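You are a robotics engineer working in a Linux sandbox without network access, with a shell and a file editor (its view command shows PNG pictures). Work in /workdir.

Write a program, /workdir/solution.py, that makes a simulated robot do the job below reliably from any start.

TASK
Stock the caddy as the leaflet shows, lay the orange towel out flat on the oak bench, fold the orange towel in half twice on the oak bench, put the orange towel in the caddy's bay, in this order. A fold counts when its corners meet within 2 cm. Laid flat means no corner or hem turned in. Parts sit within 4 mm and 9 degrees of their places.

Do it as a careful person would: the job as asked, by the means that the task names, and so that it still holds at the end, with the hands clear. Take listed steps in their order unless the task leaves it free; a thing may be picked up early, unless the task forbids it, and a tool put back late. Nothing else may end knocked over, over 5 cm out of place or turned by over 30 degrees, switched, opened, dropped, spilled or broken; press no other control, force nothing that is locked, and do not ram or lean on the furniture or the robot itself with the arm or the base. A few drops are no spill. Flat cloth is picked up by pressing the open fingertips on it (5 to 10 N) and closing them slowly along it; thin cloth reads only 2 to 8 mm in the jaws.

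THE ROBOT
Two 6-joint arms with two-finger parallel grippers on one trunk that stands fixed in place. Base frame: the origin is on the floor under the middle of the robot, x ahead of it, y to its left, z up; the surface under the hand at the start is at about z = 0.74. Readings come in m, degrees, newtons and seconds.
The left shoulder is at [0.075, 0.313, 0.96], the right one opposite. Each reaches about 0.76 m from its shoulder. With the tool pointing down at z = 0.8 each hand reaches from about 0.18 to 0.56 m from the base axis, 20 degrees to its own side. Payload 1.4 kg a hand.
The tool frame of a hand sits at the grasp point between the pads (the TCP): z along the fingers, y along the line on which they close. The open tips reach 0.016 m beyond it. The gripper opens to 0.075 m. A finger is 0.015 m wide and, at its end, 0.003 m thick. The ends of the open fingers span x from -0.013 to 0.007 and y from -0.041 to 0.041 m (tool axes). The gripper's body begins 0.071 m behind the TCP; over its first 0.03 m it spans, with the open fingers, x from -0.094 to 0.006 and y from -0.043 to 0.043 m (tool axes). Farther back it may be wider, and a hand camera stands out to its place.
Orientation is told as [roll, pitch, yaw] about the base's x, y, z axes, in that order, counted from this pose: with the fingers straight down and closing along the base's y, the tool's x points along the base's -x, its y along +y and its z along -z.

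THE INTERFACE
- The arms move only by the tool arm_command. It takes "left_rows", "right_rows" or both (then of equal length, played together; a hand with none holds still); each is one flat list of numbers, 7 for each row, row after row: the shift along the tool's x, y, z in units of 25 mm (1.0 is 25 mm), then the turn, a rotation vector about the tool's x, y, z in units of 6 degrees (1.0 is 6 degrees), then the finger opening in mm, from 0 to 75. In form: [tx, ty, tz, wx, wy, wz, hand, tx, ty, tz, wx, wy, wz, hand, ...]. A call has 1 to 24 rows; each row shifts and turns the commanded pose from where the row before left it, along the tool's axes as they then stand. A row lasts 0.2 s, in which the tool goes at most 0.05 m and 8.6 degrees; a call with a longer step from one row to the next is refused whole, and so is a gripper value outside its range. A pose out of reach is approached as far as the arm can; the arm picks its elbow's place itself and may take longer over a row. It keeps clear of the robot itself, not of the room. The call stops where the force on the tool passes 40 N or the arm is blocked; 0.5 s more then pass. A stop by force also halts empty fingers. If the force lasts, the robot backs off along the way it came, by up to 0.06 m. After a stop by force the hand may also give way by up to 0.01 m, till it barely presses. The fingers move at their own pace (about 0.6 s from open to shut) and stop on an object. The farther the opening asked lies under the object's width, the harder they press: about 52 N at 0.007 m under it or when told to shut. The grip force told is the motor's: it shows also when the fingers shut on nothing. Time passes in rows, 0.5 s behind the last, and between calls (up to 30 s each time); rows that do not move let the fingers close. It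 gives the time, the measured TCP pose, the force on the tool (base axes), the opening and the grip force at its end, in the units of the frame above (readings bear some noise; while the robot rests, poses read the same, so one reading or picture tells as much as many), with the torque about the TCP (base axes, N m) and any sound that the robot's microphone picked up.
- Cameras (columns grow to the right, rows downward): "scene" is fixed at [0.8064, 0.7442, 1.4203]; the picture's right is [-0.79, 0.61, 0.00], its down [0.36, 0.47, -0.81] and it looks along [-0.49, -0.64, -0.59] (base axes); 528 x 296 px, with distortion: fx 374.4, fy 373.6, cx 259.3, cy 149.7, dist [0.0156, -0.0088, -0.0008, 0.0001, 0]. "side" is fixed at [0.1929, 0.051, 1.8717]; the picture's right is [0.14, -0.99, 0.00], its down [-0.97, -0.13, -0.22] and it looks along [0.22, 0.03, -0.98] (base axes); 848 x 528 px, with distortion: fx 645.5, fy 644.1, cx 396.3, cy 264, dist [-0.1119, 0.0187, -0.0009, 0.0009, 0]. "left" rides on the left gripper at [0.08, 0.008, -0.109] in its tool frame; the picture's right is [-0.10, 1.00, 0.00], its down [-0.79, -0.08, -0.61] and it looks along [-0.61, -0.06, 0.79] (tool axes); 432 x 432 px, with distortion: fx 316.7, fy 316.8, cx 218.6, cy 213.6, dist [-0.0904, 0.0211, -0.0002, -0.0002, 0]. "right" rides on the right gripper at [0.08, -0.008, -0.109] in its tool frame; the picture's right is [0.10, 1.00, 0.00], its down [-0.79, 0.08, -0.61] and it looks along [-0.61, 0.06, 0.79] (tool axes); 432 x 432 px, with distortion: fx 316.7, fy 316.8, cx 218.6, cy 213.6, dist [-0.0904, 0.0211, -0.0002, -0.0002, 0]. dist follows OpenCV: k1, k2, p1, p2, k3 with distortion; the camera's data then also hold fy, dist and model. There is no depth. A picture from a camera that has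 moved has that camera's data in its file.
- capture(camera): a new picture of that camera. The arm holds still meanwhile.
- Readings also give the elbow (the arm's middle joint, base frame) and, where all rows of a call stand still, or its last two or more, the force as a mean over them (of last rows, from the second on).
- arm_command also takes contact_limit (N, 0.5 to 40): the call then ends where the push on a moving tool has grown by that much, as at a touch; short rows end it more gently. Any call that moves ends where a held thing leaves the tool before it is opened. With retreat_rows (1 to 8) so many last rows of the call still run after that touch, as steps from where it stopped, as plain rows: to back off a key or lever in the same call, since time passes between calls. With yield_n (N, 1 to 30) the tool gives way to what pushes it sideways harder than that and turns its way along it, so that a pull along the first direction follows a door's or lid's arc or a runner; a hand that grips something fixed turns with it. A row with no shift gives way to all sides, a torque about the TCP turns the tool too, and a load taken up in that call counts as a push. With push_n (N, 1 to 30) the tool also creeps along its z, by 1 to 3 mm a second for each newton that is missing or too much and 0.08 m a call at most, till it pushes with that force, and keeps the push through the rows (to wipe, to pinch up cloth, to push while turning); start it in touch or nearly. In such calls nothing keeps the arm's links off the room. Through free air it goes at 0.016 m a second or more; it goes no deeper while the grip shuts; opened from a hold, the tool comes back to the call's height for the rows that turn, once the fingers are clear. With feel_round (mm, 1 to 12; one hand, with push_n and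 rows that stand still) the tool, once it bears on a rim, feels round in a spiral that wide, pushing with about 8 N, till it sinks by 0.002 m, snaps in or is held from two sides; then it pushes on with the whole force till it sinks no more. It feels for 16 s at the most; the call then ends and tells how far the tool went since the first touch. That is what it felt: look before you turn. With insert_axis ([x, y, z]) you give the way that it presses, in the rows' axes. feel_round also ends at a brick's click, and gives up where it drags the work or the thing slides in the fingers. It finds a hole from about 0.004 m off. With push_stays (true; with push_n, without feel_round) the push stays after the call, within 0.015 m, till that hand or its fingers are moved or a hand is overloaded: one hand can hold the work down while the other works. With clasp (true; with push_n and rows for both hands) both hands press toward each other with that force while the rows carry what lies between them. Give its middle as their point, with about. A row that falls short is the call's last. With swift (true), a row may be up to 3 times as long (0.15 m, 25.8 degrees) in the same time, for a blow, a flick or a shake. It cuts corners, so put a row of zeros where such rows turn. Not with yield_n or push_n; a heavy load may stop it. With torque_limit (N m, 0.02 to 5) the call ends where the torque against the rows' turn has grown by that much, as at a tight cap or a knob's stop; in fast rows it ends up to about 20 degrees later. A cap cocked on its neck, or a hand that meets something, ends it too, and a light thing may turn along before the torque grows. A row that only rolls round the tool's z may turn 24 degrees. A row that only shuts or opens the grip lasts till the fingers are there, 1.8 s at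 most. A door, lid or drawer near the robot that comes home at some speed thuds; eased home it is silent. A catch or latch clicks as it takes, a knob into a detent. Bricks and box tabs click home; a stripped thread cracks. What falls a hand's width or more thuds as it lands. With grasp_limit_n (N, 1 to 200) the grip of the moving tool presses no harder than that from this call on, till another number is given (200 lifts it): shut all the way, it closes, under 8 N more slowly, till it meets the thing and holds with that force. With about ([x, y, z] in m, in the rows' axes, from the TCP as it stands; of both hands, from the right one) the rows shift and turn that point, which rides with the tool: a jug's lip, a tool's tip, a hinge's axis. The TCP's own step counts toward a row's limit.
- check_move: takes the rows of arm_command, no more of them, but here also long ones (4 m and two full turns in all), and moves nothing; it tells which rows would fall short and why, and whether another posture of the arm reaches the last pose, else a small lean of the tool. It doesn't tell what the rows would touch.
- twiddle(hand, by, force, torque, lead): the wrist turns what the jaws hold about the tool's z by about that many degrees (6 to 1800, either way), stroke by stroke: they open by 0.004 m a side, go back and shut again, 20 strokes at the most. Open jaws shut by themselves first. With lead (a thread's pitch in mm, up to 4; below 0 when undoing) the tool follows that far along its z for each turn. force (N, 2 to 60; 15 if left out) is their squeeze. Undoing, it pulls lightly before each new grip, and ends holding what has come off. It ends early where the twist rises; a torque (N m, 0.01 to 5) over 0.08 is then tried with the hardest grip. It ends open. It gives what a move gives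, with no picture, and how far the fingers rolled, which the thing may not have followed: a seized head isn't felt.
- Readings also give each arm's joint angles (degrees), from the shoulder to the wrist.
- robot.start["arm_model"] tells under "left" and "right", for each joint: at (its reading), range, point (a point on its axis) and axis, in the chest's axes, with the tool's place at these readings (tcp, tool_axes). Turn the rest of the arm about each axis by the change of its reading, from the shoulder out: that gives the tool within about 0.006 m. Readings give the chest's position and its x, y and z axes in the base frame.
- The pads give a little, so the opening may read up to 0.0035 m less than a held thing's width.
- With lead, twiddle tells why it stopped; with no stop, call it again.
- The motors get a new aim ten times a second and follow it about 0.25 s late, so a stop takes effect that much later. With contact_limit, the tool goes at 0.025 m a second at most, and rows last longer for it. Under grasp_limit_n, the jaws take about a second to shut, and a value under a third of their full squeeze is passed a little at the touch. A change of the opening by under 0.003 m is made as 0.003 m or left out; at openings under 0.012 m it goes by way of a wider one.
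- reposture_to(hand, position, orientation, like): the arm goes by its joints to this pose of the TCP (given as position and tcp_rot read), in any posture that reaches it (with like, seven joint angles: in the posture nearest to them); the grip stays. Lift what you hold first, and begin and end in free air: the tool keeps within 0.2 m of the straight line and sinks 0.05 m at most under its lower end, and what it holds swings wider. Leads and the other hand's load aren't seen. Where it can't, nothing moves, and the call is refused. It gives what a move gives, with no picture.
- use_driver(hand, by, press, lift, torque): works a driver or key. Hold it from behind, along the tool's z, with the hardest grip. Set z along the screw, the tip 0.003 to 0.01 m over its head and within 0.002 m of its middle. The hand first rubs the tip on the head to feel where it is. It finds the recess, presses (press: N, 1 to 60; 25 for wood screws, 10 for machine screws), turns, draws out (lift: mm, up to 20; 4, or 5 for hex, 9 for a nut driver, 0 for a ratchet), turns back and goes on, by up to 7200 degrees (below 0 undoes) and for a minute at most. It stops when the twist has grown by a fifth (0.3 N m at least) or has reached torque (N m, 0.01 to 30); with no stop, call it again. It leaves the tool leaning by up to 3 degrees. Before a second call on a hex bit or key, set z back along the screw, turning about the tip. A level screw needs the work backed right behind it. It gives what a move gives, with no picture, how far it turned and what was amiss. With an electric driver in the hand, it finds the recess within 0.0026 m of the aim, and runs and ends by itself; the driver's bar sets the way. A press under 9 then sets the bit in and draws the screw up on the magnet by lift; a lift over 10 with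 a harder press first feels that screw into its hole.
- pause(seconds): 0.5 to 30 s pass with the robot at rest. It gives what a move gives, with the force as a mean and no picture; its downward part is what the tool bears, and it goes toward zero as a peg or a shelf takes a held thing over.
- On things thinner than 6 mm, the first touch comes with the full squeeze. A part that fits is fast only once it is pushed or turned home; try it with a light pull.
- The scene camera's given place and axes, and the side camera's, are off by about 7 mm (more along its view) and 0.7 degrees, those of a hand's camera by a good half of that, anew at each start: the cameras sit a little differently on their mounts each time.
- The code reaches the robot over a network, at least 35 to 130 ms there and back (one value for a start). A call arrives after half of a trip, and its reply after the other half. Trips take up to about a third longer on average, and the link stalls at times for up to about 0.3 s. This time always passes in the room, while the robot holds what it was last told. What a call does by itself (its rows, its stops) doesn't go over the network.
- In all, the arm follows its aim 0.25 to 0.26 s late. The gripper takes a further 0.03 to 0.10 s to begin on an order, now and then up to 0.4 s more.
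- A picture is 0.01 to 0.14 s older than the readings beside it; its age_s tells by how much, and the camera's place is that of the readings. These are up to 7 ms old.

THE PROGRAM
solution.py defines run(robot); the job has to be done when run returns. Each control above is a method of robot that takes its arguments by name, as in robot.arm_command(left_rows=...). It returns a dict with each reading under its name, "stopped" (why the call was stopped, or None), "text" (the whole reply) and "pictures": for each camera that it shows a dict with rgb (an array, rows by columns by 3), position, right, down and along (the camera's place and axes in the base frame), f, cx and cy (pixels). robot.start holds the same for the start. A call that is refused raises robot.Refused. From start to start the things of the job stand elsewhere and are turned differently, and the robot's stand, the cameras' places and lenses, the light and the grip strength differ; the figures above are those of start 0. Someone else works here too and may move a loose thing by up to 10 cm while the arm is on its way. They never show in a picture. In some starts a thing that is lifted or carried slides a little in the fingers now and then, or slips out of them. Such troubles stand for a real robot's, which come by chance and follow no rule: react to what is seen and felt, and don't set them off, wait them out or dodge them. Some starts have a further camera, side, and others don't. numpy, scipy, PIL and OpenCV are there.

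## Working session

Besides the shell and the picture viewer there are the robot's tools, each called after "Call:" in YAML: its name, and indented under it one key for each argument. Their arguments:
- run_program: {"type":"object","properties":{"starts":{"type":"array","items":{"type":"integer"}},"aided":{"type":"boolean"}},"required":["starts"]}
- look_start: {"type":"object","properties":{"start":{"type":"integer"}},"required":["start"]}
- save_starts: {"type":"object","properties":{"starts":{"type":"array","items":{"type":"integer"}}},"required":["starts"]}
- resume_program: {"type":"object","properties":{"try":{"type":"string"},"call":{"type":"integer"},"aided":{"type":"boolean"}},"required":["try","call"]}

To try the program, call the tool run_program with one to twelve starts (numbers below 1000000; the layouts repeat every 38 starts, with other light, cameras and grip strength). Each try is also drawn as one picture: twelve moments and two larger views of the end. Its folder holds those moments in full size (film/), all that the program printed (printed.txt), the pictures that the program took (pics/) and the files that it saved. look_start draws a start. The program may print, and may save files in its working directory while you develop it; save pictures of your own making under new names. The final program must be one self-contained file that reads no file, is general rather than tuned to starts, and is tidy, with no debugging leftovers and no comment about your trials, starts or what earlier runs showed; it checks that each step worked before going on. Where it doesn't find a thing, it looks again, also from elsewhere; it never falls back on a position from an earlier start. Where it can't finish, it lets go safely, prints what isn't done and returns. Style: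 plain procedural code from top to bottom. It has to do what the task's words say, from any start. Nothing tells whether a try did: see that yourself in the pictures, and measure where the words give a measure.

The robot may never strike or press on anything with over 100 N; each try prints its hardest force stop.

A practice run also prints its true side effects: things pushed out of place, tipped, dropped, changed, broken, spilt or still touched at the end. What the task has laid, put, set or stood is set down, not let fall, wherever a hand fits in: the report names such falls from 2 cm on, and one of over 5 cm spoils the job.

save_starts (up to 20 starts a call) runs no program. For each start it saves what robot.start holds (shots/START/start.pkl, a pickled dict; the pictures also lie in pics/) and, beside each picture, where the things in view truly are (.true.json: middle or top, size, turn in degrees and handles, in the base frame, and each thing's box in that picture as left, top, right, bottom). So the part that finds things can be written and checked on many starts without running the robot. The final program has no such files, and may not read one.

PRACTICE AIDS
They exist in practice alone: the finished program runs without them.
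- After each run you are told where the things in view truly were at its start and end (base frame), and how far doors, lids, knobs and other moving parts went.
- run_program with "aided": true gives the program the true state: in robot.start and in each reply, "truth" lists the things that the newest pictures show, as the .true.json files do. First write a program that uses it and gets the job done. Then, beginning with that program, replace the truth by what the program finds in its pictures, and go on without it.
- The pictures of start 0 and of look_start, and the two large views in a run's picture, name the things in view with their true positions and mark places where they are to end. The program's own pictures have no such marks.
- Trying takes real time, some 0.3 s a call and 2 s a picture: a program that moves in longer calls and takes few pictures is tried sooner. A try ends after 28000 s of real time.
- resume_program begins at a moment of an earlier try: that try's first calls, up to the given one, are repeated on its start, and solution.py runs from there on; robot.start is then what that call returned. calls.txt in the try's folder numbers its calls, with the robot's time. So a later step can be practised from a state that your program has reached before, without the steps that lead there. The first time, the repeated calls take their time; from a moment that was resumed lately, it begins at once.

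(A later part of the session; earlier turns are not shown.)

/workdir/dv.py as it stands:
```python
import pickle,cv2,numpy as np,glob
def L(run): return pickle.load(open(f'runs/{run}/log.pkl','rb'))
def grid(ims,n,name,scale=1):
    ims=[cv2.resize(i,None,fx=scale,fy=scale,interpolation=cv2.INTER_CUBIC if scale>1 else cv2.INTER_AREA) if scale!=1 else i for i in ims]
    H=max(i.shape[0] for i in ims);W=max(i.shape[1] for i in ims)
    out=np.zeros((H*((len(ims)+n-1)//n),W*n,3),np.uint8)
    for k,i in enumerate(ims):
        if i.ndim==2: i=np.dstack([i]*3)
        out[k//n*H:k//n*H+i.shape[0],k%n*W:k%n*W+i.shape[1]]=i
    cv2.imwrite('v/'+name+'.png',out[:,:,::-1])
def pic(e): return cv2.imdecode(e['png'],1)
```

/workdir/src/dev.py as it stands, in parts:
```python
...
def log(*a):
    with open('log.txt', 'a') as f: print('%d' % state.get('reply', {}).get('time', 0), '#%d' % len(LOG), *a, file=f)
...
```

```bash
cd /workdir; cat src/job.py src/dev.py; cat st.sh
```

```text
# ---------------------------------------------------------------- the job

def see_caddy():
    """Finds the caddy anew."""
    park("left")
    for turn, tilt in ((0, 10), (45, 10)):
        view = look_at("right", np.mean([hole_of(name) for name in SUPPLIES], axis=0), turn, tilt, 0.3)
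        seen = view and spot(view, "caddy")
        log('caddy', truth_of(seen) if seen else None)  #dev
        if seen:
            record(view, seen, 0.008)
            return True
    return look_for("caddy")


def fold_twice(cloth):
    """Folds the flat towel. Gives it as it is then seen, or None if a fold doesn't come right."""
    for fold, before, after, layers in ((fold_once, is_flat, is_strip, 2), (fold_again, is_strip, is_packet, 4)):
        for misses in range(4):
            fold(cloth, misses)
            cloth = see_towel(BENCH_Z + layers * PLY / 1.5)
            if not cloth or not before(cloth):
                break
        mark('fold%d' % (layers // 2))  #dev
        if not cloth or not after(cloth):
            return None
    return cloth


def stow_towel(cloth):
    """Puts the folded towel into the bay. False if it doesn't then lie there folded."""
    for misses in range(4):
        see_caddy()
        if stow(cloth, misses):
            cloth = see_stowed()
            snap('end', ('scene',))  #dev
            if cloth and is_stowed(cloth):
                return True
        cloth = see_towel(BENCH_Z + 4 * PLY / 1.5)
        if not cloth or not is_packet(cloth) or gap_to_box(state["things"]["caddy"], CADDY_HALF, CADDY_TOP, cloth["outline"]).min() < 0:
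            break
    return False


def do_job():
    """Gives what could not be done, or None."""
    if not survey():
        return "the caddy and the supplies were not found, so nothing is done"
    log('survey', layout(), {n: truth_of(t) for n, t in state['things'].items() if n in PROFILES or n == 'caddy'}, state.get('front'))  #dev
    for name in SUPPLIES:
        state['busy'] = name  #dev
        done = stock(name)
        log('STOCK', name, done, true_miss(name))  #dev
    mark('stocked')  #dev
    see_caddy()
    middle, ahead = make_room()
    mark('room')  #dev
    undone = None
    for _ in range(3):
        cloth = lay_flat(middle, ahead)
        mark('laid')  #dev
        folded = cloth and fold_twice(cloth)
        undone = "the towel is not laid flat" if not cloth else "the towel is not folded" if not folded else None if stow_towel(folded) else "the towel is not stowed"
        log('ROUND', undone)  #dev
        if not undone or not cloth:
            break
    if "tray home" in state:
        see_tray()
        slide_tray(state["tray home"])
    return undone


def run(robot):
    begin(robot)
    print(do_job() or "done")
    for hand in OTHER:
        park(hand)


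import pickle, time, traceback
LOG = []
NM = dict(blue='blue screen spray', red='red air blower', white='white swab tube', yellow='yellow key brush', green='green gel tub', purple='purple lube bottle', pink='pink keycap puller', caddy='grey cleaning caddy', towel='orange towel', tray='beige supplies tray')
TRUTH = {}
np.set_printoptions(suppress=True, legacy='1.25', linewidth=300)
def log(*a):
    with open('log.txt', 'a') as f: print('%d' % state.get('reply', {}).get('time', 0), '#%d' % len(LOG), *a, file=f)
def extra():
    return ' | '.join(l[:260] for l in state['reply']['text'].split('\n') if not l.startswith(('left_', 'right_', 'time', 'chest', 'left joint', 'right joint', 'stopped')) and l.strip() and 'truth' not in l[:20])
def keep(view, reply):
    for t in reply.get('truth') or []:
        o = TRUTH.get(t['name'])
        if o and 'centre' in t and 'centre' in o and np.linalg.norm(np.subtract(t['centre'], o['centre'])) > 0.008 and t['name'] != NM.get(state.get('busy')):
            log('MOVED', t['name'], o['centre'], t['centre'], t.get('tilt'))
        TRUTH[t['name']] = t
    LOG.append(dict({k: view[k] for k in ('K', 'dist', 't', 'R', 'hand', 'joints', 'opening', 'tool')}, png=cv2.imencode('.png', view['rgb'])[1], truth=reply.get('truth'),
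                    held=state['held'][view['hand']], things={n: {k: v for k, v in t.items()} for n, t in state['things'].items()}, unknowns=dict(state['unknowns'])))
def truth_of(t):
    T = TRUTH.get(NM[t['name']])
    o = 'm%.2f n%d ' % (t['match'], len(t['edges'][0])) if 'match' in t else ''
    if not T: return o + str(np.round(t['at'], 3))
    c = t['at'] + (t['axes'][:, 2] * HEIGHTS[t['name']] / 2 if t['name'] in HEIGHTS else -0.014 * UP)
    return o + 'err' + str(np.round((c - T['centre']) * 1000, 1)) + ' tilt %s' % T.get('tilt')
def true_miss(name):
    T, C = TRUTH.get(NM[name]), TRUTH.get(NM['caddy'])
    if not T or not C: return ''
    h = np.array(C['centre']) + rot(UP * np.radians(C['yaw'])) @ [RINGS[name][0], RINGS[name][1], 0.014 + HEIGHTS[name] / 2]
    return 'miss' + str(np.round((T['centre'] - h) * 1000, 1)) + ' tilt %s' % T.get('tilt')
def save():
    pickle.dump(dict(log=LOG, snaps=SNAPS, cloths=CLOTHS, state={k: v for k, v in state.items() if k not in ('robot', 'reply')}), open('log.pkl', 'wb'))
def mark(name):
    state['reply'] = state['robot'].arm_command(left_rows=STILL + [state['grip']['left']])
    log('MARK', name, state['reply']['time'])
    pickle.dump({k: v for k, v in state.items() if k not in ('robot',)} | dict(reply={k: v for k, v in state['reply'].items() if k != 'pictures'}), open(name + '.pkl', 'wb'))
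LAYOUTS = {0: [0.407, -0.29], 1: [0.46, -0.345], 2: [0.507, -0.415], 3: [0.332, -0.326], 4: [0.535, -0.339], 5: [0.473, -0.293], 6: [0.451, -0.374], 7: [0.446, -0.377], 8: [0.414, -0.446], 9: [0.554, -0.425], 10: [0.499, -0.39], 11: [0.321, -0.293], 12: [0.472, -0.315], 13: [0.524, -0.368], 14: [0.444, -0.334], 15: [0.419, -0.312], 16: [0.461, -0.405], 17: [0.462, -0.335], 18: [0.511, -0.36], 19: [0.46, -0.437], 20: [0.478, -0.295], 21: [0.419, -0.318], 22: [0.439, -0.261], 23: [0.428, -0.438], 24: [0.416, -0.301], 25: [0.391, -0.383], 26: [0.465, -0.442], 27: [0.451, -0.306], 28: [0.369, -0.373], 29: [0.449, -0.355], 30: [0.365, -0.455], 31: [0.466, -0.382], 32: [0.475, -0.305], 33: [0.497, -0.355], 34: [0.469, -0.28], 35: [0.455, -0.198], 36: [0.455, -0.452], 37: [0.543, -0.425]}
def layout():
    c = state['things']['caddy']['at'][:2]
    return min(LAYOUTS, key=lambda i: np.linalg.norm(c - LAYOUTS[i]))
def snap(tag, cams=('side', 'scene')):
    if tag == 'seen' and state['reply']['time'] > CAP: raise TimeoutError('cap')
    for c in cams:
        r = state['robot'].capture(camera=c)
        for t in r.get('truth') or []: TRUTH[t['name']] = t
        SNAPS.append((tag, c, cv2.imencode('.png', r['pictures'][c]['rgb'])[1]))
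    T = TRUTH.get(NM['towel'])
    if T: log('TOWEL', tag, (np.array(T['own_corners']) * 1000).round().astype(int).tolist(), T['lies_open'], T['top_z'], {k: v for k, v in T.items() if k not in ('name', 'centre', 'corners', 'own_corners', 'lies_open', 'top_z', 'box')} or '')
SNAPS = []; CLOTHS = []; CAP = 1750
job = run
def run(robot):
    t0 = time.time()
    try:
        job(robot)
    except Exception:
        log(traceback.format_exc()); print('CRASH')
    log('END real', round(time.time() - t0), 'cpu', round(time.process_time()))
    save()
# towel part of a log, compact
awk '/MARK stocked/{f=1} f' runs/$1/log.txt | grep -v -E " (move|travel|nudge|station|MOVED|span|MARK|holds|edge|down|pressed|closed|caddy) |TOWEL (pinched|hung|taut|lain|over|down|[123][a-z]*) " | sed -E 's/array//g; s/ +/ /g; s/, /,/g; s/\[ /[/g' | cut -c1-${2:-170}
```

```bash
cd /workdir; for s in 76 77 78 79 82 83 84 85 89 90 96 98; do echo "== $s layout $((s%38))"; grep -E "MARK|ROUND|Error|STOCK.*False" runs/034_start$s/log.txt | cut -c1-80 | awk '{printf "%s:%s_%s  ", $1, $3, $4} END{print ""}'; done; sh st.sh 034_start76 150 | head -90
```

```text
== 76 layout 0
599:MARK_stocked  614:MARK_room  798:MARK_laid  893:MARK_fold1  893:ROUND_the  if:==_'seen'  TimeoutError::_  
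== 77 layout 1
728:MARK_stocked  739:MARK_room  1064:MARK_laid  1153:MARK_fold1  1195:MARK_fold2  1195:ROUND_the  if:==_'seen'  TimeoutError::_  
== 78 layout 2
629:MARK_stocked  641:MARK_room  934:MARK_laid  1025:MARK_fold1  1025:ROUND_the  1283:MARK_laid  1367:MARK_fold1  1416:MARK_fold2  1582:ROUND_the  if:==_'seen'  TimeoutError::_  
== 79 layout 3
577:MARK_stocked  607:MARK_room  876:MARK_laid  963:MARK_fold1  1013:MARK_fold2  1182:ROUND_the  1514:MARK_laid  1598:MARK_fold1  1598:ROUND_the  if:==_'seen'  TimeoutError::_  
== 82 layout 6
577:MARK_stocked  611:MARK_room  1338:MARK_laid  1419:MARK_fold1  1472:MARK_fold2  1472:ROUND_the  if:==_'seen'  TimeoutError::_  
== 83 layout 7
591:MARK_stocked  601:MARK_room  856:MARK_laid  947:MARK_fold1  997:MARK_fold2  1137:ROUND_the  1446:MARK_laid  1539:MARK_fold1  1591:MARK_fold2  1591:ROUND_the  if:==_'seen'  TimeoutError::_  
== 84 layout 8
624:MARK_stocked  637:MARK_room  927:MARK_laid  1008:MARK_fold1  1071:MARK_fold2  1180:ROUND_None  
== 85 layout 9
628:MARK_stocked  642:MARK_room  759:MARK_laid  855:MARK_fold1  914:MARK_fold2  914:ROUND_the  1729:MARK_laid  if:==_'seen'  TimeoutError::_  
== 89 layout 13
743:MARK_stocked  754:MARK_room  1054:MARK_laid  1146:MARK_fold1  1199:MARK_fold2  1369:ROUND_the  if:==_'seen'  TimeoutError::_  
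== 90 layout 14
596:MARK_stocked  610:MARK_room  1142:MARK_laid  1233:MARK_fold1  1282:MARK_fold2  1437:ROUND_None  
== 96 layout 20
659:MARK_stocked  709:MARK_room  933:MARK_laid  1033:MARK_fold1  1087:MARK_fold2  1254:ROUND_None  
== 98 layout 22
605:MARK_stocked  642:MARK_room  862:MARK_laid  951:MARK_fold1  999:MARK_fold2  1157:ROUND_None  
610 #88 tray (([0.417,0.385,0.74 ]),-4,0.91) [0.418,0.387,0.746] -93.0
610 #88 patch 5.699999999999996 [([0.425,0.092,0.743]),([1.,0.,0.])]
630 #92 odds [0.0039 0.0042 0.0028 0.0033]
630 #92 cloth 0.391 0 [0.491 0.117 0.743]
630 #92 TOWEL seen [[428,151,743],[353,51,750],[599,50,743],[550,240,744]] 0.38 0.795 
630 #92 shape [[0.362,0.065],[0.613,0.008],[0.554,0.212],[0.419,0.214]] [[160.0,213.0],[258.0,136.0]] [0.006 -0.007 0.006 -0.022] 1.025
630 #92 pair 11 [0.603 0.005] [0.551 0.239] 4.1 {'l': [0.541,0.203,30.548,6.0],'r': [0.585,0.041,24.548,42.0]}
688 #94 TOWEL opened [[272,234,743],[278,-82,743],[572,10,751],[577,218,744]] 0.86 0.766 
713 #98 odds [0.0028 0.0017 0.0033 0.0014]
713 #98 cloth 0.895 0 [0.414 0.086 0.743]
713 #98 TOWEL seen [[272,234,743],[278,-82,743],[574,7,749],[576,220,745]] 0.86 0.766 
713 #98 shape [[0.262,-0.073],[0.55,-0.029],[0.592,0.215],[0.265,0.23]] [[304.0,248.0],[291.0,327.0]] [-0.008 0.007 -0.014 -0.007] 1.01
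713 #98 pair 5.3 [0.273 0.234] [0.276 -0.083] 5.4 {'l': [0.281,0.198,-11.531,0.0],'r': [0.28,-0.047,12.469,0.0]}
713 #98 pair 5.3 [0.576 0.219] [0.273 0.234] 0.2 {'l': [0.544,0.207,-89.939,12.0],'r': [0.297,0.202,39.061,24.0]}
773 #100 TOWEL opened [[279,242,743],[276,-72,745],[570,-86,743],[591,231,747]] 0.98 0.755 
797 #104 odds [0.0028 0.0014 0.0025 0.0009]
797 #104 cloth 1.017 0 [0.431 0.083 0.743]
797 #104 TOWEL seen [[279,242,743],[275,-72,747],[570,-86,743],[591,231,747]] 0.98 0.754 
797 #104 shape [[0.274,-0.063],[0.574,-0.082],[0.598,0.228],[0.279,0.247]] [[300.0,320.0],[310.0,312.0]] [0.005 0. -0.004 -0.005] 1.014
797 #104 creases [0,0,0,0,0]
798 #104 fold1 2.5 {'left': ([0.58045735,0.20755444,0.74175 ,-48.38470973,24. ,-4.17781726]),'right': ([0.57240575,-0.02435057,0.74175 ,31.61529027,30
862 #110 TOWEL opened [[287,242,743],[242,-63,748],[265,-39,790],[289,232,751]] 0.5 0.79 
892 #114 odds [0.0009 0.0007 0.001 0.0007]
892 #114 cloth 0.5 0 [0.339 0.082 0.748]
892 #114 TOWEL seen [[287,242,743],[241,-64,744],[238,-54,749],[289,234,750]] 0.51 0.767 
892 #114 shape [[0.242,-0.064],[0.386,-0.083],[0.441,0.225],[0.286,0.244]] [[145.0,157.0],[311.0,313.0]] [-0.003 0.002 -0.003 -0.002] 1.021
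893 #114 shape [[0.242,-0.064],[0.386,-0.083],[0.441,0.225],[0.286,0.244]] [[145.0,157.0],[311.0,313.0]] [-0.003 0.002 -0.003 -0.002] 1.021
893 #114 creases [115,72,51,37,31]
893 #114 ROUND the towel is not folded
909 #118 odds [0.0013 0.0018 0.0026 0.0014]
909 #118 cloth 0.511 0 [0.34 0.081 0.743]
909 #118 TOWEL seen [[287,242,743],[241,-64,744],[238,-54,749],[289,234,750]] 0.51 0.767 
909 #118 shape [[0.24,-0.065],[0.388,-0.085],[0.442,0.226],[0.287,0.246]] [[149.0,156.0],[314.0,316.0]] [-0.003 -0. -0.003 -0.002] 1.021
909 #118 pair 1.8 [0.392 -0.084] [0.443 0.224] 5.7 {'l': [0.421,0.196,-21.437,12.0],'r': [0.38,-0.048,2.563,12.0]}
953 #120 PINCH FAILED [0.0,0.0057]
956 #120 TOWEL opened [[291,240,743],[247,-66,748],[257,-69,755],[295,234,750]] 0.5 0.765 
978 #124 odds [0.0013 0.0021 0.0026 0.0013]
978 #124 cloth 0.507 0 [0.343 0.077 0.743]
978 #124 TOWEL seen [[291,240,743],[247,-66,748],[257,-69,755],[295,234,750]] 0.5 0.765 
978 #124 shape [[0.245,-0.072],[0.398,-0.084],[0.441,0.216],[0.29,0.247]] [[153.0,154.0],[322.0,302.0]] [-0.006 -0.002 0. -0.006] 1.015
978 #124 pair 1.2 [0.397 -0.085] [0.445 0.214] 5.2 {'l': [0.413,0.176,-21.233,30.0],'r': [0.383,-0.039,2.767,6.0]}
1040 #126 TOWEL opened [[437,256,743],[433,-47,748],[464,-67,750],[460,246,750]] 0.48 0.766 
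1064 #130 odds [0.0037 0.0024 0.0036 0.0019]
1064 #130 cloth 0.54 0 [0.518 0.096 0.743]
1064 #130 TOWEL seen [[437,256,743],[432,-48,748],[460,-68,753],[460,246,750]] 0.49 0.766 
1064 #130 shape [[0.437,-0.061],[0.59,-0.065],[0.609,0.24],[0.437,0.261]] [[152.0,173.0],[322.0,306.0]] [-0.013 -0.005 -0.008 -0.006] 1.014
1064 #130 pair 3.7 [0.44 0.257] [0.434 -0.046] 5.9 {'l': [0.452,0.223,-13.268,12.0],'r': [0.456,-0.018,10.732,12.0]}
1110 #132 PINCH FAILED [0.0042,0.0]
1122 #132 TOWEL opened [[432,249,743],[437,-39,743],[450,-65,743],[447,239,749]] 0.5 0.764 
1144 #136 odds [0.0013 0.002 0.0018 0.0014]
1144 #136 cloth 0.548 0 [0.522 0.093 0.743]
1144 #136 TOWEL seen [[432,249,743],[435,-42,746],[451,-67,746],[447,239,749]] 0.5 0.764 
1144 #136 shape [[0.44,-0.065],[0.598,-0.071],[0.609,0.252],[0.441,0.252]] [[158.0,167.0],[317.0,323.0]] [-0.012 -0.003 -0.012 -0.002] 1.013
1144 #136 pair 6.7 [0.435 0.252] [0.433 -0.036] 5.5 {'l': [0.463,0.21,-12.456,18.0],'r': [0.463,-0.026,11.544,24.0]}
1144 #136 pair 6.9 [0.435 0.252] [0.455 -0.07 ] 5.7 {'l': [0.461,0.21,-8.466,18.0],'r': [0.471,-0.028,15.534,12.0]}
1213 #138 TOWEL opened [[266,242,743],[260,-38,743],[283,-63,743],[282,233,753]] 0.49 0.767 
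1237 #142 odds [0.0021 0.001 0.0017 0.0011]
1237 #142 cloth 0.515 0 [0.343 0.1 0.743]
1237 #142 TOWEL seen [[268,257,743],[258,-36,743],[269,-50,748],[282,252,750]] 0.49 0.768 
1237 #142 shape [[0.257,-0.051],[0.414,-0.063],[0.426,0.258],[0.275,0.257]] [[158.0,151.0],[309.0,322.0]] [-0.01 -0.009 -0.011 0.003] 1.013
1237 #142 pair 3.7 [0.408 -0.059] [0.414 0.261] 5.7 {'l': [0.398,0.227,-13.048,12.0],'r': [0.394,-0.023,10.952,12.0]}
1301 #144 TOWEL opened [[410,221,743],[452,-86,743],[452,-66,749],[460,252,746]] 0.54 0.768 
1326 #148 odds [0.0034 0.0023 0.0037 0.0018]
1326 #148 cloth 0.581 0 [0.514 0.087 0.743]
1326 #148 TOWEL seen [[409,221,743],[451,-86,743],[451,-65,749],[459,253,747]] 0.55 0.76 
1326 #148 shape [[0.455,-0.093],[0.604,-0.06],[0.592,0.259],[0.406,0.232]] [[152.0,188.0],[328.0,319.0]] [-0.009 0.011 -0.023 -0.012] 1.012
1326 #148 pair 3.6 [0.411 0.222] [0.453 -0.084] 5.6 {'l': [0.427,0.19,-4.239,12.0],'r': [0.465,-0.05,19.761,6.0]}
1408 #150 TOWEL opened [[291,300,743],[381,75,742],[289,-91,749],[369,205,755]] 0.42 0.77 
1432 #154 odds [0.0018 0.0005 0.0017 0.0006]
1432 #154 cloth 0.421 0 [0.361 0.101 0.743]
1432 #154 TOWEL seen [[273,292,743],[381,75,742],[289,-91,749],[369,205,755]] 0.42 0.771 
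1432 #154 shape [[0.314,-0.097],[0.43,-0.027],[0.431,0.243],[0.304,0.277]] [[136.0,132.0],[374.0,269.0]] [-0.011 -0.024 -0.033 0.007] 0.94
1432 #154 pair 11 [0.273 0.296] [0.287 -0.098] 1.9 {'l': [0.311,0.248,5.122,12.0],'r': [0.321,-0.052,14.122,12.0]}
1480 #156 PINCH FAILED [0.0,0.006]
1483 #156 TOWEL opened [[265,258,755],[383,73,742],[297,-86,764],[368,195,758]] 0.4 0.768 
1505 #160 odds [0.0014 0.0011 0.0023 0.0019]
1505 #160 cloth 0.417 0 [0.365 0.101 0.743]
1505 #160 TOWEL seen [[266,279,751],[383,73,742],[295,-89,756],[368,195,756]] 0.42 0.768 
1505 #160 shape [[0.331,-0.084],[0.439,-0.028],[0.431,0.217],[0.291,0.278]] [[121.0,153.0],[365.0,245.0]] [0.011 -0.025 -0.015 0.003] 0.957
1505 #160 pair 11 [0.265 0.282] [0.298 -0.097] 2.3 {'l': [0.297,0.242,37.951,12.0],'r': [0.342,-0.037,16.951,12.0]}
1579 #162 TOWEL opened [[278,276,743],[476,113,762],[269,-93,743],[327,177,759]] 0.49 0.773 
1603 #166 odds [0.0016 0.0004 0.0016 0.0006]
1603 #166 cloth 0.498 0 [0.348 0.087 0.743]
1603 #166 TOWEL seen [[267,276,743],[476,113,762],[273,-100,743],[327,178,760]] 0.49 0.774 
1603 #166 shape [[0.281,-0.098],[0.443,-0.012],[0.456,0.168],[0.274,0.275]] [[183.0,211.0],[373.0,181.0]] [-0.002 -0.031 -0.026 0.002] 0.877
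1603 #166 pair 11 [0.487 0.115] [0.267 0.28 ] 4.6 {'l': [0.287,0.252,56.222,18.0],'r': [0.451,0.121,65.222,36.0]}
1668 #168 TOWEL opened [[558,234,745],[576,-72,743],[262,-48,743],[348,255,746]] 0.83 0.769 
1693 #172 odds [0.0027 0.0015 0.0029 0.0014]
1693 #172 cloth 0.863 0 [0.433 0.076 0.743]
1693 #172 TOWEL seen [[561,234,743],[578,-68,748],[262,-48,743],[348,255,746]] 0.83 0.778 
```

```bash
cd /workdir; cat > t56.py <<'E'
import sys,re,glob,json,numpy as np
run=sys.argv[1]
for f in sorted(glob.glob('runs/%s_start*/log.txt'%run), key=lambda s:int(re.search(r'start(\d+)',s).group(1))):
    s=int(re.search(r'start(\d+)',f).group(1)); out=[]; last=None; stage=0
    for l in open(f):
        w=l.split()
        if len(w)<3 or not w[0].isdigit(): continue
        if w[2]=='TOWEL':
            c=np.array(json.loads(re.search(r'\[\[.*?\]\]',l).group(0)))[:,:2]; rest=l.split(']]')[1].split()
            D=np.linalg.norm(c[:,None]-c[None],axis=2)
            if w[3]=='seen':
                if stage==1: out.append('F1(%d,%d)'%tuple(sorted(D[np.triu_indices(4,1)])[:2]))
                elif stage==2: out.append('F2(%d)'%D.max())
                elif stage==3: out.append('S?(%d,%s)'%(D.max(),rest[0]))
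                else: out.append(rest[0])
                stage=0
            if w[3]=='end': out.append('END(%d)'%D.max())
        elif w[2]=='fold1': stage=1
        elif w[2]=='fold2': stage=2; out.append('<%s>'%w[3])
        elif w[2]=='stow': stage=3; out.append('<%s>'%w[3])
        elif w[2]=='PINCH': out.append('x')
        elif w[2]=='PUT': out.append('PD')
        elif w[2]=='draw': out.append('DO')
        elif w[2]=='ROUND': out.append('|%s|'%('OK' if 'None' in l else 'no'))
    print(s,s%38,' '.join(out))
E
python t56.py 034
```

```text
76 0 0.38 0.86 0.98 F1(8,10) |no| 0.51 x 0.5 0.49 x 0.5 0.49 0.55 0.42 x 0.42 0.49 0.83
77 1 0.38 0.86 0.98 1.0 F1(11,20) <0.058> x F2(322) |no| 0.52 0.53 0.48 0.91 0.97 0.95
78 2 0.39 0.88 0.82 0.99 F1(9,17) |no| 0.5 x 0.49 0.51 0.97 F1(10,19) <0.042> F2(47) <0.066> x S?(47,0.28) <0.07> x S?(50,0.28) <0.074> END(74) S?(74,0.28) |no| 0.28 DO 0.24
79 3 0.38 0.88 0.93 1.0 F1(13,14) <0.078> F2(18) <0.056> x S?(18,0.27) <0.06> x S?(17,0.27) <0.064> END(141) S?(141,0.28) |no| 0.28 DO 0.45 0.69 0.79 0.99 F1(5,14) |no| 0.49 x 0.5
82 6 0.38 0.82 x 0.81 0.9 x 0.9 x 0.9 0.91 0.82 x 0.83 1.0 F1(5,13) <0.078> F2(22) |no| 0.27 0.31 DO 0.33 0.35
83 7 0.4 0.91 x 0.87 1.0 F1(5,8) <0.058> F2(29) <0.073> x S?(29,0.28) <0.074> x S?(29,0.28) <0.074> x S?(29,0.28) <0.074> x S?(29,0.28) |no| 0.28 0.3 0.69 0.99 F1(5,18) <0.058> F2(19) |no| 0.27 0.67
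84 8 0.41 0.9 0.88 1.0 F1(14,19) <0.042> F2(16) <0.073> x S?(14,0.26) <0.074> END(20) |OK|
85 9 0.41 0.99 F1(3,27) <0.078> F2(190) |no| 0.26 DO x 0.27 DO x 0.28 DO 0.27 0.27 x 0.26 x 0.26 x 0.26 0.68 PD 0.63 1.0 0.99
89 13 0.39 0.88 0.74 1.0 F1(4,9) <0.058> F2(15) <0.056> x S?(13,0.27) <0.06> x S?(17,0.28) <0.064> END(48) S?(48,0.24) |no| 0.24 DO 0.23 0.35 0.55
90 14 0.39 0.91 x 0.9 0.88 x 0.88 0.94 1.0 F1(12,17) <0.042> F2(11) <0.056> x S?(15,0.26) <0.06> x S?(17,0.26) <0.064> END(34) |OK|
96 20 0.4 0.97 1.0 F1(4,13) <0.042> F2(16) <0.066> x S?(17,0.27) <0.07> x S?(18,0.27) <0.074> END(20) |OK|
98 22 0.38 0.7 1.0 F1(5,10) <0.058> F2(26) <0.056> x S?(23,0.27) <0.06> x S?(20,0.27) <0.064> END(94) |OK|
```

```bash
cd /workdir; for s in 78 79 83 84 89 90 96 98; do echo "== $s"; awk '/ stow /{f=1} /ROUND/{f=0} f' runs/034_start$s/log.txt | grep -E " (stow|pressed|closed|PINCH|bay|PUT)" | sed -E 's/array//g; s/ +/ /g; s/, /,/g; s/\[ /[/g' | cut -c1-130; done
```

```text
== 78
1419 #166 stow 0.066 11.7 [0.313 -0.162 0.746 5.817 12. 11.286] [0.19 -0.98 0. ] [0.452 -0.427 0.936 10.856 12. 0. ]
1434 #166 pressed right [2.4 -1.7 0.8 -0. -0.4 -0.4] [0.3,1.0,14.5] 
1439 #167 closed right [2.7 23.5 2.9 -0.4 -0.2 -1.1] [-1.8,-5.1,18.6] 0.0077 
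1440 #167 PINCH FAILED [0.007]
1465 #172 stow 0.07 11.8 [0.326 -0.162 0.746 12.479 12. 10.641] [0.19 -0.98 0. ] [0.452 -0.427 0.936 10.856 12. 0. ]
1480 #172 pressed right [2.3 -1.7 0.7 0.7 0.8 -0.5] [-0.3,1.6,14.2] 
1485 #173 closed right [0.9 24.8 2.8 1.1 2.2 -1.4] [0.4,-5.9,16.6] 0.0092 
1487 #173 PINCH FAILED [0.0083]
1512 #178 stow 0.074 11.7 [0.332 -0.156 0.746 17.762 12. 10.065] [0.19 -0.98 0. ] [0.452 -0.427 0.936 10.856 12. 0. ]
1528 #178 pressed right [6.4 -0.3 0.8 0.8 0.5 -0.5] [-0.7,-0.2,13.2] 
1533 #179 closed right [-1. 24.6 2.4 1. 0.6 -2. ] [0.2,-5.6,16.2] 0.0132 
1566 #186 bay [-0.017 -0.011]
== 79
1015 #131 stow 0.056 -4.1 [0.331 -0.114 0.746 -0.093 0. 13.301] [-0.99 -0.16 0. ] [0.322 -0.268 0.936 -80.598 0. 0. ]
1032 #131 pressed right [4.2 -0.8 -1.7 0.9 0.8 -0.5] [0.7,1.9,14.8] 
1036 #132 closed right [-6.4 12.3 2.6 0.6 -1.5 -3.2] [-1.5,-3.2,18.0] 0.0078 
1037 #132 PINCH FAILED [0.0078]
1062 #137 stow 0.06 -4.4 [0.325 -0.119 0.746 -4.267 12. 12.414] [-0.99 -0.16 0. ] [0.322 -0.268 0.936 -80.598 12. 0. ]
1077 #137 pressed right [1.7 2.2 -0.6 1.1 0.1 -0.1] [0.5,2.0,12.7] 
1081 #138 closed right [3.6 22. 1.9 0.8 -0. -1.8] [0.2,-3.3,15.5] 0.0088 
1083 #138 PINCH FAILED [0.0085]
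1108 #143 stow 0.064 -4.3 [0.328 -0.122 0.746 -1.137 0. 11.638] [-0.99 -0.16 0. ] [0.322 -0.268 0.936 -80.598 0. 0. ]
1129 #143 pressed right [4.3 13.6 0.9 -0.4 -0.8 4.5] [1.3,2.5,16.6] 
1133 #144 closed right [3.3 22.2 -0.6 -0.6 -1. 0.8] [-1.0,-5.3,18.5] 0.0167 
1163 #151 bay [-0.016 -0.007]
== 83
998 #128 stow 0.073 -1.2 [0.327 -0.154 0.746 1.594 42. 10.203] [0.89 -0.45 0. ] [0.501 -0.404 0.936 63.08 42. 0. ]
1008 #128 PINCH FAILED [0.0749]
1034 #133 stow 0.074 -1.6 [0.327 -0.154 0.746 1.383 42. 10.065] [0.89 -0.45 0. ] [0.501 -0.404 0.936 63.08 42. 0. ]
1043 #133 PINCH FAILED [0.0749]
1069 #138 stow 0.074 -1.3 [0.327 -0.154 0.746 1.509 42. 10.065] [0.89 -0.45 0. ] [0.501 -0.404 0.936 63.08 42. 0. ]
1079 #138 PINCH FAILED [0.0749]
1104 #143 stow 0.074 -1.2 [0.327 -0.154 0.746 1.369 42. 10.065] [0.89 -0.45 0. ] [0.501 -0.404 0.936 63.08 42. 0. ]
1113 #143 PINCH FAILED [0.0749]
== 84
1073 #130 stow 0.073 11.7 [0.331 -0.111 0.746 -1.799 12. 10.203] [-0.09 -1. 0. ] [0.354 -0.441 0.936 -5.341 12. 0. ]
1093 #130 pressed right [4.7 0.7 -0.8 -1.5 0.9 -0.7] [-0.3,0.6,14.3] 
1098 #131 closed right [3.9 22. 1.7 -2.3 0.8 -3.5] [-1.3,-4.4,16.2] 0.0143 
1099 #131 PINCH FAILED [0.0133]
1126 #136 stow 0.074 11.7 [0.334 -0.107 0.746 -0.731 12. 10.065] [-0.09 -1. 0. ] [0.354 -0.441 0.936 -5.341 12. 0. ]
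1144 #136 pressed right [1. -0.9 -1.5 -0.6 -0.4 -1.7] [-1.0,0.3,12.0] 
1149 #137 closed right [1. 20.9 2.2 -0.1 -0.2 -4.6] [-0.4,-4.4,15.1] 0.0155 
1180 #144 bay [-0.034 -0.017]
== 89
1200 #137 stow 0.056 -8.8 [0.348 -0.107 0.746 5.75 30. 13.301] [-0.26 -0.97 0. ] [0.582 -0.383 0.936 -15.057 30. 0. ]
1216 #137 pressed right [3.4 -0.5 0.8 -0.2 0.2 -0.8] [-2.0,-0.4,16.1] 
1220 #138 closed right [6.5 24.9 4.9 -0.5 2. -1.1] [-0.4,-3.9,15.6] 0.0087 
1221 #138 PINCH FAILED [0.0085]
1248 #143 stow 0.06 -8.9 [0.362 -0.107 0.746 14.85 30. 12.414] [-0.26 -0.97 0. ] [0.582 -0.383 0.936 -15.057 30. 0. ]
1263 #143 pressed right [3.3 -0.9 0.5 0.8 0.7 -0.8] [-1.0,0.9,12.6] 
1268 #144 closed right [0.2 22.5 2.8 -0.5 1.5 -1.6] [-1.6,-4.5,17.8] 0.0094 
1269 #144 PINCH FAILED [0.0088]
1296 #149 stow 0.064 -9.0 [0.379 -0.111 0.746 25.8 30. 11.638] [-0.26 -0.97 0. ] [0.582 -0.383 0.936 -15.057 30. 0. ]
1311 #149 pressed right [-1.7 -2.3 0.6 0.4 -0.1 -0.7] [-0.3,0.7,13.5] 
1316 #150 closed right [-9.1 22.9 2.1 -0.7 0.8 -1.4] [-1.2,-5.2,18.0] 0.0088 
1352 #157 bay [-0.018 -0.01 ]
== 90
1284 #144 stow 0.056 11.1 [0.349 -0.057 0.746 -0.067 12. 13.301] [0.94 -0.34 0. ] [0.424 -0.391 0.936 70.228 12. 0. ]
1299 #144 pressed right [-0.1 -3. 0.1 0.5 -0.5 -0.2] [0.3,1.9,13.2] 
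1303 #145 closed right [0.2 10.7 3.6 0.1 -0.6 -2.2] [-0.1,-3.9,16.3] 0.0088 
1304 #145 PINCH FAILED [0.008]
1331 #150 stow 0.06 11.1 [0.355 -0.062 0.746 5.081 12. 12.414] [0.94 -0.34 0. ] [0.424 -0.391 0.936 70.228 12. 0. ]
1348 #150 pressed right [0.5 -1.2 -0.1 0.6 -0.4 -0.5] [-0.3,1.4,13.4] 
1352 #151 closed right [-1.1 12.2 1.7 0.2 -1.3 -2.8] [-1.0,-4.0,15.2] 0.0104 
1354 #151 PINCH FAILED [0.009]
1381 #156 stow 0.064 10.5 [0.361 -0.068 0.746 8.042 12. 11.638] [0.94 -0.34 0. ] [0.424 -0.391 0.936 70.228 12. 0. ]
1397 #156 pressed right [0.4 -2. 0.1 1.2 -0.1 0. ] [1.1,2.7,13.9] 
1401 #157 closed right [-1. 13.7 3.4 1.2 -0.3 -2. ] [0.2,-4.2,15.6] 0.0112 
1437 #164 bay [-0.017 -0.01 ]
== 96
1090 #130 stow 0.066 9.4 [0.393 0.004 0.746 -4.19 18. 11.286] [-0.24 -0.97 0. ] [0.466 -0.353 0.936 -13.646 18. 0. ]
1106 #130 pressed right [0.1 -2.6 0.5 0.3 -0.6 -0.5] [0.6,1.1,14.6] stops so far: 2
1111 #131 closed right [4.2 17.5 3.2 -0.7 -0.8 -1.9] [-0.9,-4.1,13.8] 0.0088 stops so far: 2
1112 #131 PINCH FAILED [0.008]
1140 #136 stow 0.07 9.3 [0.401 -0. 0.746 2.848 18. 10.641] [-0.24 -0.97 0. ] [0.466 -0.353 0.936 -13.646 18. 0. ]
1157 #136 pressed right [-0.6 -3.7 0.3 0.5 0.5 -0.8] [-0.6,0.1,13.1] stops so far: 2
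1162 #137 closed right [-2.5 17.5 2.8 0.5 0.5 -2.8] [-0.5,-4.4,14.1] 0.0132 stops so far: 2
1163 #137 PINCH FAILED [0.012]
1191 #142 stow 0.074 9.3 [0.401 -0.006 0.746 3.773 18. 10.065] [-0.24 -0.97 0. ] [0.466 -0.353 0.936 -13.646 18. 0. ]
1210 #142 pressed right [1.7 -3.1 0.5 0.5 0.4 -0.7] [0.2,2.7,14.2] stops so far: 2
1215 #143 closed right [0.1 19.9 3.7 0.2 -0. -2.8] [-0.6,-3.8,13.4] 0.014 stops so far: 2
1254 #150 bay [-0.028 -0.007]
== 98
1001 #127 stow 0.056 9.4 [0.338 0.031 0.746 -6.433 18. 13.301] [1. -0.02 0. ] [0.438 -0.321 0.936 89.117 18. 0. ]
1016 #127 pressed right [1.7 -2.6 0.2 0.6 0. -0.6] [0.3,1.3,14.3] stops so far: 1
1020 #128 closed right [1.7 3.9 5.4 0.5 -0.7 -4.5] [-3.5,-4.9,17.6] 0.009 stops so far: 1
1021 #128 PINCH FAILED [0.0083]
1049 #133 stow 0.06 10.8 [0.341 0.018 0.746 -5.536 12. 12.414] [1. -0.02 0. ] [0.438 -0.321 0.936 89.117 12. 0. ]
1064 #133 pressed right [-0.6 -2.8 -0. 0.7 0.1 -0.6] [0.1,1.1,13.9] stops so far: 1
1068 #134 closed right [-0.7 12.1 3.7 0.2 -0.6 -3.3] [-0.9,-4.4,16.7] 0.0091 stops so far: 1
1069 #134 PINCH FAILED [0.008]
1098 #139 stow 0.064 10.8 [0.34 0.02 0.746 -5.52 12. 11.638] [1. -0.02 0. ] [0.438 -0.321 0.936 89.117 12. 0. ]
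1112 #139 pressed right [0.5 -1.9 0.3 0.2 -0.3 -0.1] [0.8,2.0,13.8] stops so far: 1
1117 #140 closed right [1.1 17.8 2.4 -0.2 -1.8 -1.4] [-1.8,-3.6,14.3] 0.0094 stops so far: 1
1157 #147 bay [-0.014 -0.015]
```

```bash
cd /workdir; cat t23.py; python t23.py 4 0.9 034_start90:144 034_start90:150 034_start90:156 034_start90:157 034_start90:158 034_start90:159 034_start90:160 034_start90:161 034_start84:130 034_start84:136 034_start84:137 034_start84:138 034_start84:139 034_start84:140 034_start84:141 034_start84:143
```

```text
from dv import *
import sys
# run:k for hand views, run:tag:cam for snaps
ims=[]
for a in sys.argv[3:]:
    p=a.split(':'); D=L(p[0])
    if len(p)==2: im=pic(D['log'][int(p[1])])
    else:
        im=cv2.imdecode([s for s in D['snaps'] if s[0]==p[1] and s[1]==p[2]][int(p[3]) if len(p)>3 else 0][2],1)
        if p[2]=='side': im=im[60:492,210:642]
        else: im=cv2.resize(im[20:296,110:386],(432,432),interpolation=cv2.INTER_CUBIC)
    ims.append(im)
grid(ims,int(sys.argv[1]),'a',float(sys.argv[2]))
```

View /workdir/v/a.png

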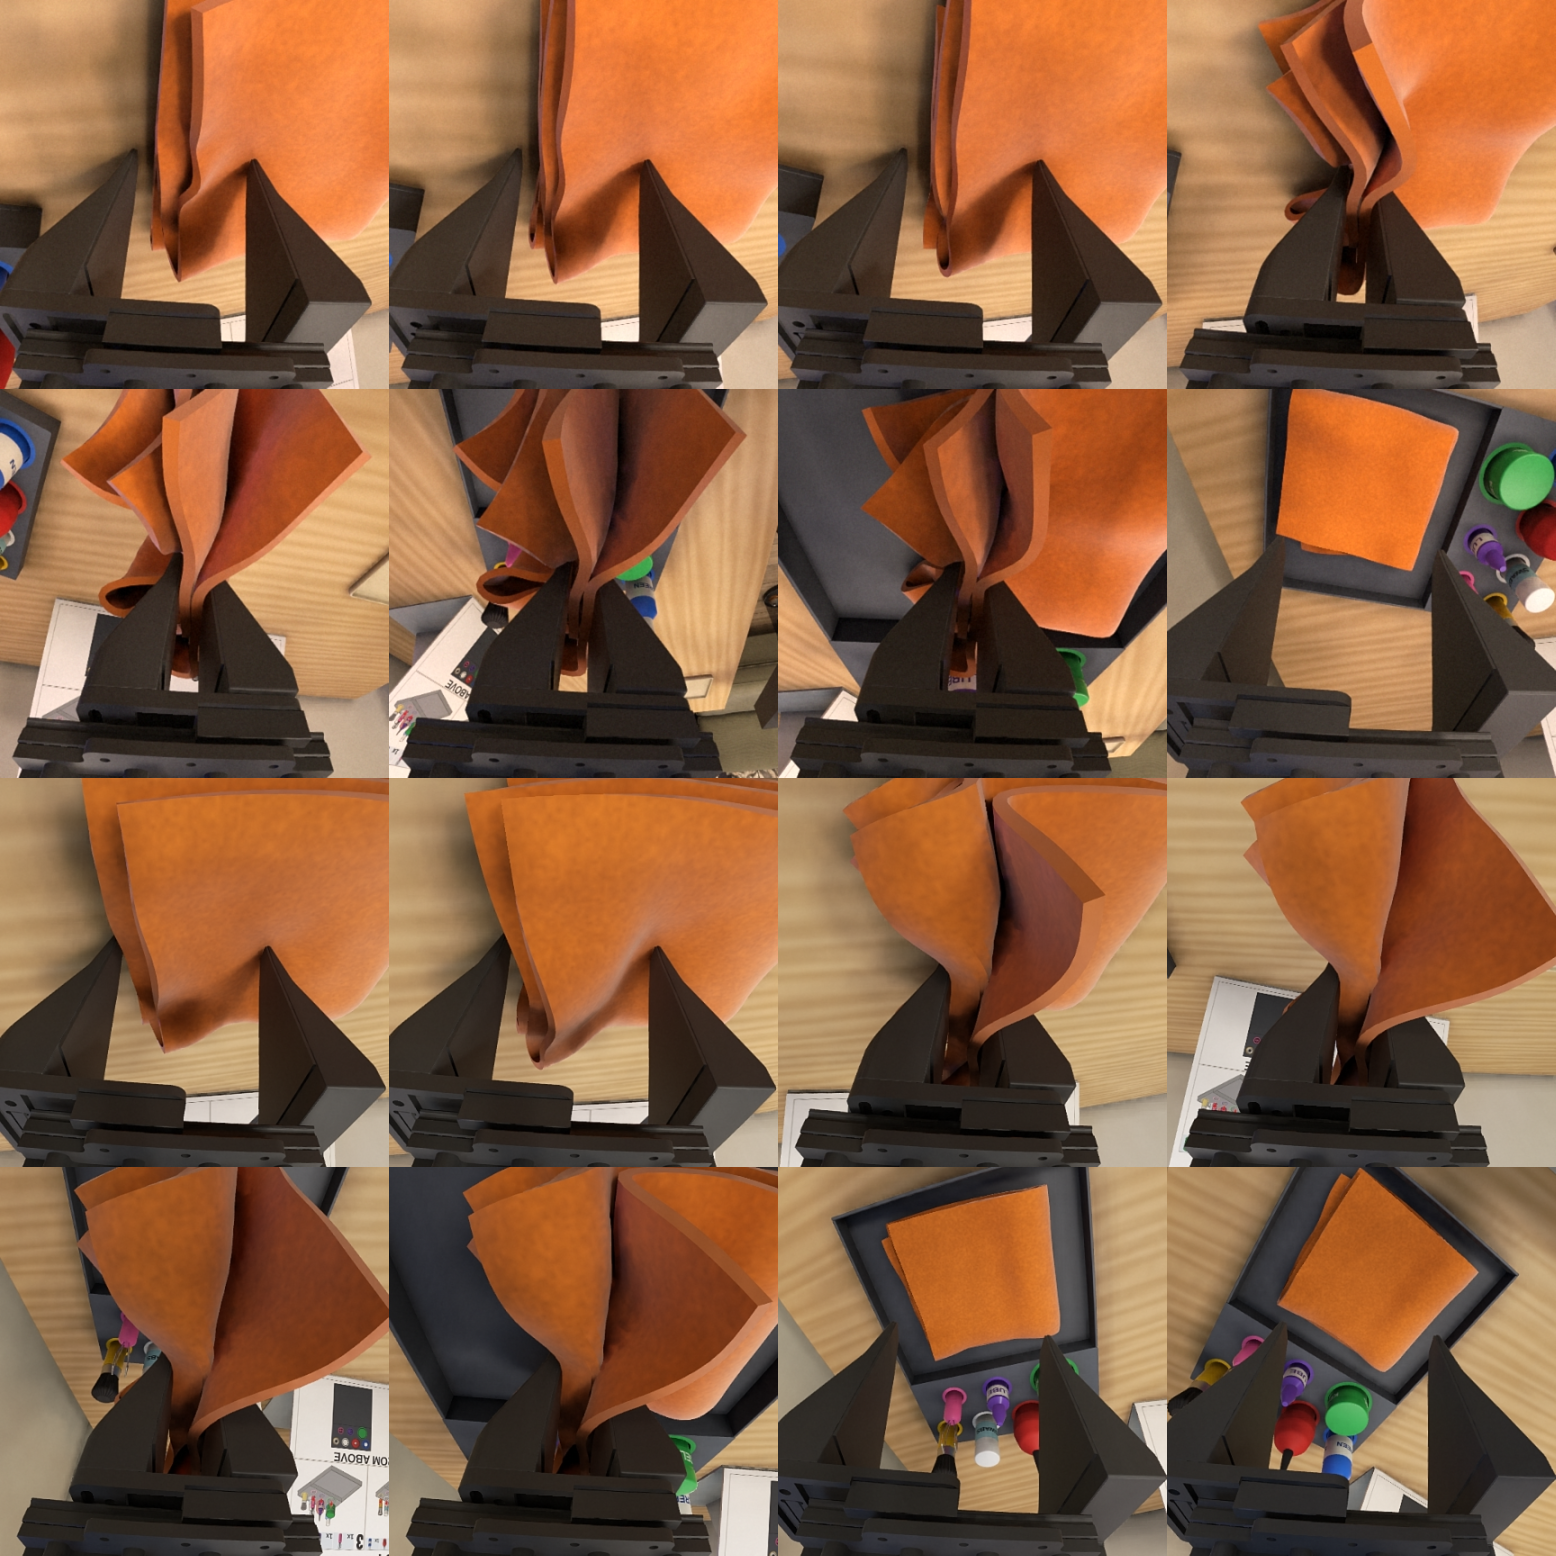

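```bash
cd /workdir; for s in 79 84 89 90 96 98; do echo "== $s"; awk '/ stow /{f=1} /ROUND/{f=0} f' runs/034_start$s/log.txt | grep -E "TOWEL" | tail -8 | sed -E 's/array//g; s/ +/ /g; s/, /,/g; s/\[ /[/g' | cut -c1-110; done; python t23.py 6 0.6 034_start98:140 034_start98:141 034_start98:142 034_start98:143 034_start98:144 034_start98:146 034_start89:150 034_start89:151 034_start89:152 034_start89:153 034_start89:154 034_start89:156 034_start79:144 034_start79:145 034_start79:146 034_start79:147 034_start79:148 034_start79:150 034_start96:143 034_start96:144 034_start96:145 034_start96:146 034_start96:147 034_start96:149
```

```text
== 79
1106 #142 TOWEL seen [[250,-129,764],[254,-132,743],[267,-133,748],[256,-145,754]] 0.27 0.775 
1134 #144 TOWEL 3pinched [[259,-106,813],[257,-143,743],[282,-134,761],[280,-146,761]] 0.23 0.813 
1138 #145 TOWEL 3up [[263,-21,926],[404,-154,774],[272,-105,917],[271,-115,924]] 0.14 0.954 
1141 #146 TOWEL 3over [[327,-188,957],[329,-353,783],[285,-220,939],[275,-213,943]] 0.1 0.978 
1148 #147 TOWEL 3down [[308,-194,804],[303,-333,748],[272,-225,777],[263,-217,782]] 0.2 0.813 
1151 #148 TOWEL opened [[251,-202,762],[303,-333,749],[232,-234,749],[230,-218,751]] 0.28 0.786 
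1163 #151 TOWEL end [[251,-201,762],[303,-333,748],[231,-234,749],[229,-216,751]] 0.28 0.785 
1182 #154 TOWEL seen [[251,-201,762],[303,-333,748],[231,-234,749],[229,-216,751]] 0.28 0.785 
== 84
1101 #131 TOWEL opened [[267,-148,751],[264,-137,760],[262,-136,743],[272,-147,747]] 0.26 0.787 
1123 #135 TOWEL seen [[267,-148,751],[264,-137,760],[262,-136,743],[272,-147,747]] 0.26 0.786 
1150 #137 TOWEL 3pinched [[281,-127,772],[268,-76,822],[279,-132,757],[297,-133,758]] 0.22 0.822 
1154 #138 TOWEL 3up [[274,-92,933],[274,-11,975],[271,-100,921],[289,-103,922]] 0.11 0.975 
1159 #139 TOWEL 3over [[285,-471,950],[297,-385,990],[283,-480,936],[301,-483,937]] 0.11 0.99 
1166 #140 TOWEL 3down [[286,-490,787],[286,-419,827],[285,-499,766],[303,-501,770]] 0.21 0.827 
1169 #141 TOWEL opened [[265,-506,759],[266,-502,767],[270,-504,749],[277,-519,756]] 0.27 0.783 
1180 #144 TOWEL end [[265,-506,759],[266,-502,767],[270,-504,749],[277,-519,756]] 0.27 0.783 
== 89
1294 #148 TOWEL seen [[319,-157,751],[311,-143,763],[304,-148,743],[318,-149,747]] 0.28 0.782 
1317 #150 TOWEL 3pinched [[347,-142,791],[332,-128,796],[343,-149,743],[358,-141,758]] 0.23 0.804 
1321 #151 TOWEL 3up [[317,-110,954],[300,-86,951],[361,-141,904],[364,-114,910]] 0.13 0.954 
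1329 #152 TOWEL 3over [[521,-383,973],[523,-362,966],[526,-437,921],[547,-422,930]] 0.12 0.973 
1337 #153 TOWEL 3down [[522,-404,815],[523,-394,810],[549,-455,752],[532,-429,773]] 0.22 0.815 
1340 #154 TOWEL opened [[520,-449,765],[515,-426,781],[548,-462,749],[524,-437,750]] 0.23 0.801 
1352 #157 TOWEL end [[519,-447,752],[513,-427,761],[547,-462,749],[521,-436,749]] 0.24 0.801 
1369 #160 TOWEL seen [[519,-447,752],[513,-427,761],[547,-462,749],[521,-436,749]] 0.24 0.801 
== 90
1356 #151 TOWEL opened [[289,-93,743],[301,-97,747],[288,-95,755],[284,-94,765]] 0.26 0.782 
1378 #155 TOWEL seen [[289,-93,743],[301,-97,747],[288,-95,755],[284,-94,764]] 0.26 0.782 
1402 #157 TOWEL 3pinched [[315,-100,753],[325,-96,776],[304,-90,789],[296,-77,803]] 0.21 0.81 
1406 #158 TOWEL 3up [[322,-73,916],[310,-50,943],[286,-35,951],[280,8,957]] 0.11 0.959 
1414 #159 TOWEL 3over [[448,-457,931],[442,-439,959],[407,-460,967],[364,-449,970]] 0.11 0.971 
1422 #160 TOWEL 3down [[453,-467,767],[462,-443,790],[425,-464,809],[402,-464,817]] 0.22 0.817 
1424 #161 TOWEL opened [[452,-478,749],[467,-472,749],[444,-485,758],[437,-491,767]] 0.27 0.786 
1437 #164 TOWEL end [[452,-478,749],[467,-472,749],[444,-484,758],[437,-490,767]] 0.27 0.786 
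== 96
1166 #137 TOWEL opened [[330,-26,761],[328,-31,745],[337,-37,749],[334,-44,756]] 0.27 0.775 
1188 #141 TOWEL seen [[330,-26,761],[328,-31,745],[337,-37,749],[333,-44,756]] 0.27 0.774 
1217 #143 TOWEL 3pinched [[339,36,815],[357,-30,768],[360,-26,785],[359,-33,792]] 0.21 0.815 
1220 #144 TOWEL 3up [[344,94,959],[346,0,924],[350,5,937],[348,-1,946]] 0.11 0.965 
1229 #145 TOWEL 3over [[431,-286,980],[401,-377,945],[406,-373,957],[402,-379,965]] 0.1 0.985 
1236 #146 TOWEL 3down [[416,-312,817],[399,-402,784],[407,-401,799],[399,-403,805]] 0.2 0.824 
1239 #147 TOWEL opened [[377,-410,771],[370,-415,750],[380,-426,754],[373,-430,761]] 0.27 0.774 
1254 #150 TOWEL end [[377,-410,771],[370,-415,750],[380,-426,754],[373,-430,761]] 0.27 0.774 
== 98
1072 #134 TOWEL opened [[263,11,765],[265,11,743],[266,10,749],[271,-8,759]] 0.27 0.777 
1095 #138 TOWEL seen [[263,11,765],[265,11,743],[266,10,749],[271,-8,758]] 0.27 0.777 
1118 #140 TOWEL 3pinched [[264,50,803],[278,7,743],[283,9,753],[286,3,762]] 0.21 0.81 
1121 #141 TOWEL 3up [[274,110,951],[338,44,858],[304,34,914],[306,32,927]] 0.12 0.967 
1131 #142 TOWEL 3over [[407,-396,973],[465,-332,876],[479,-352,922],[481,-363,940]] 0.12 0.985 
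1139 #143 TOWEL 3down [[438,-403,808],[420,-338,748],[478,-353,749],[495,-363,766]] 0.22 0.823 
1141 #144 TOWEL opened [[488,-401,776],[422,-339,748],[487,-366,749],[497,-397,762]] 0.26 0.785 
1157 #147 TOWEL end [[488,-401,776],[422,-339,748],[487,-366,749],[497,-397,762]] 0.26 0.785 
```

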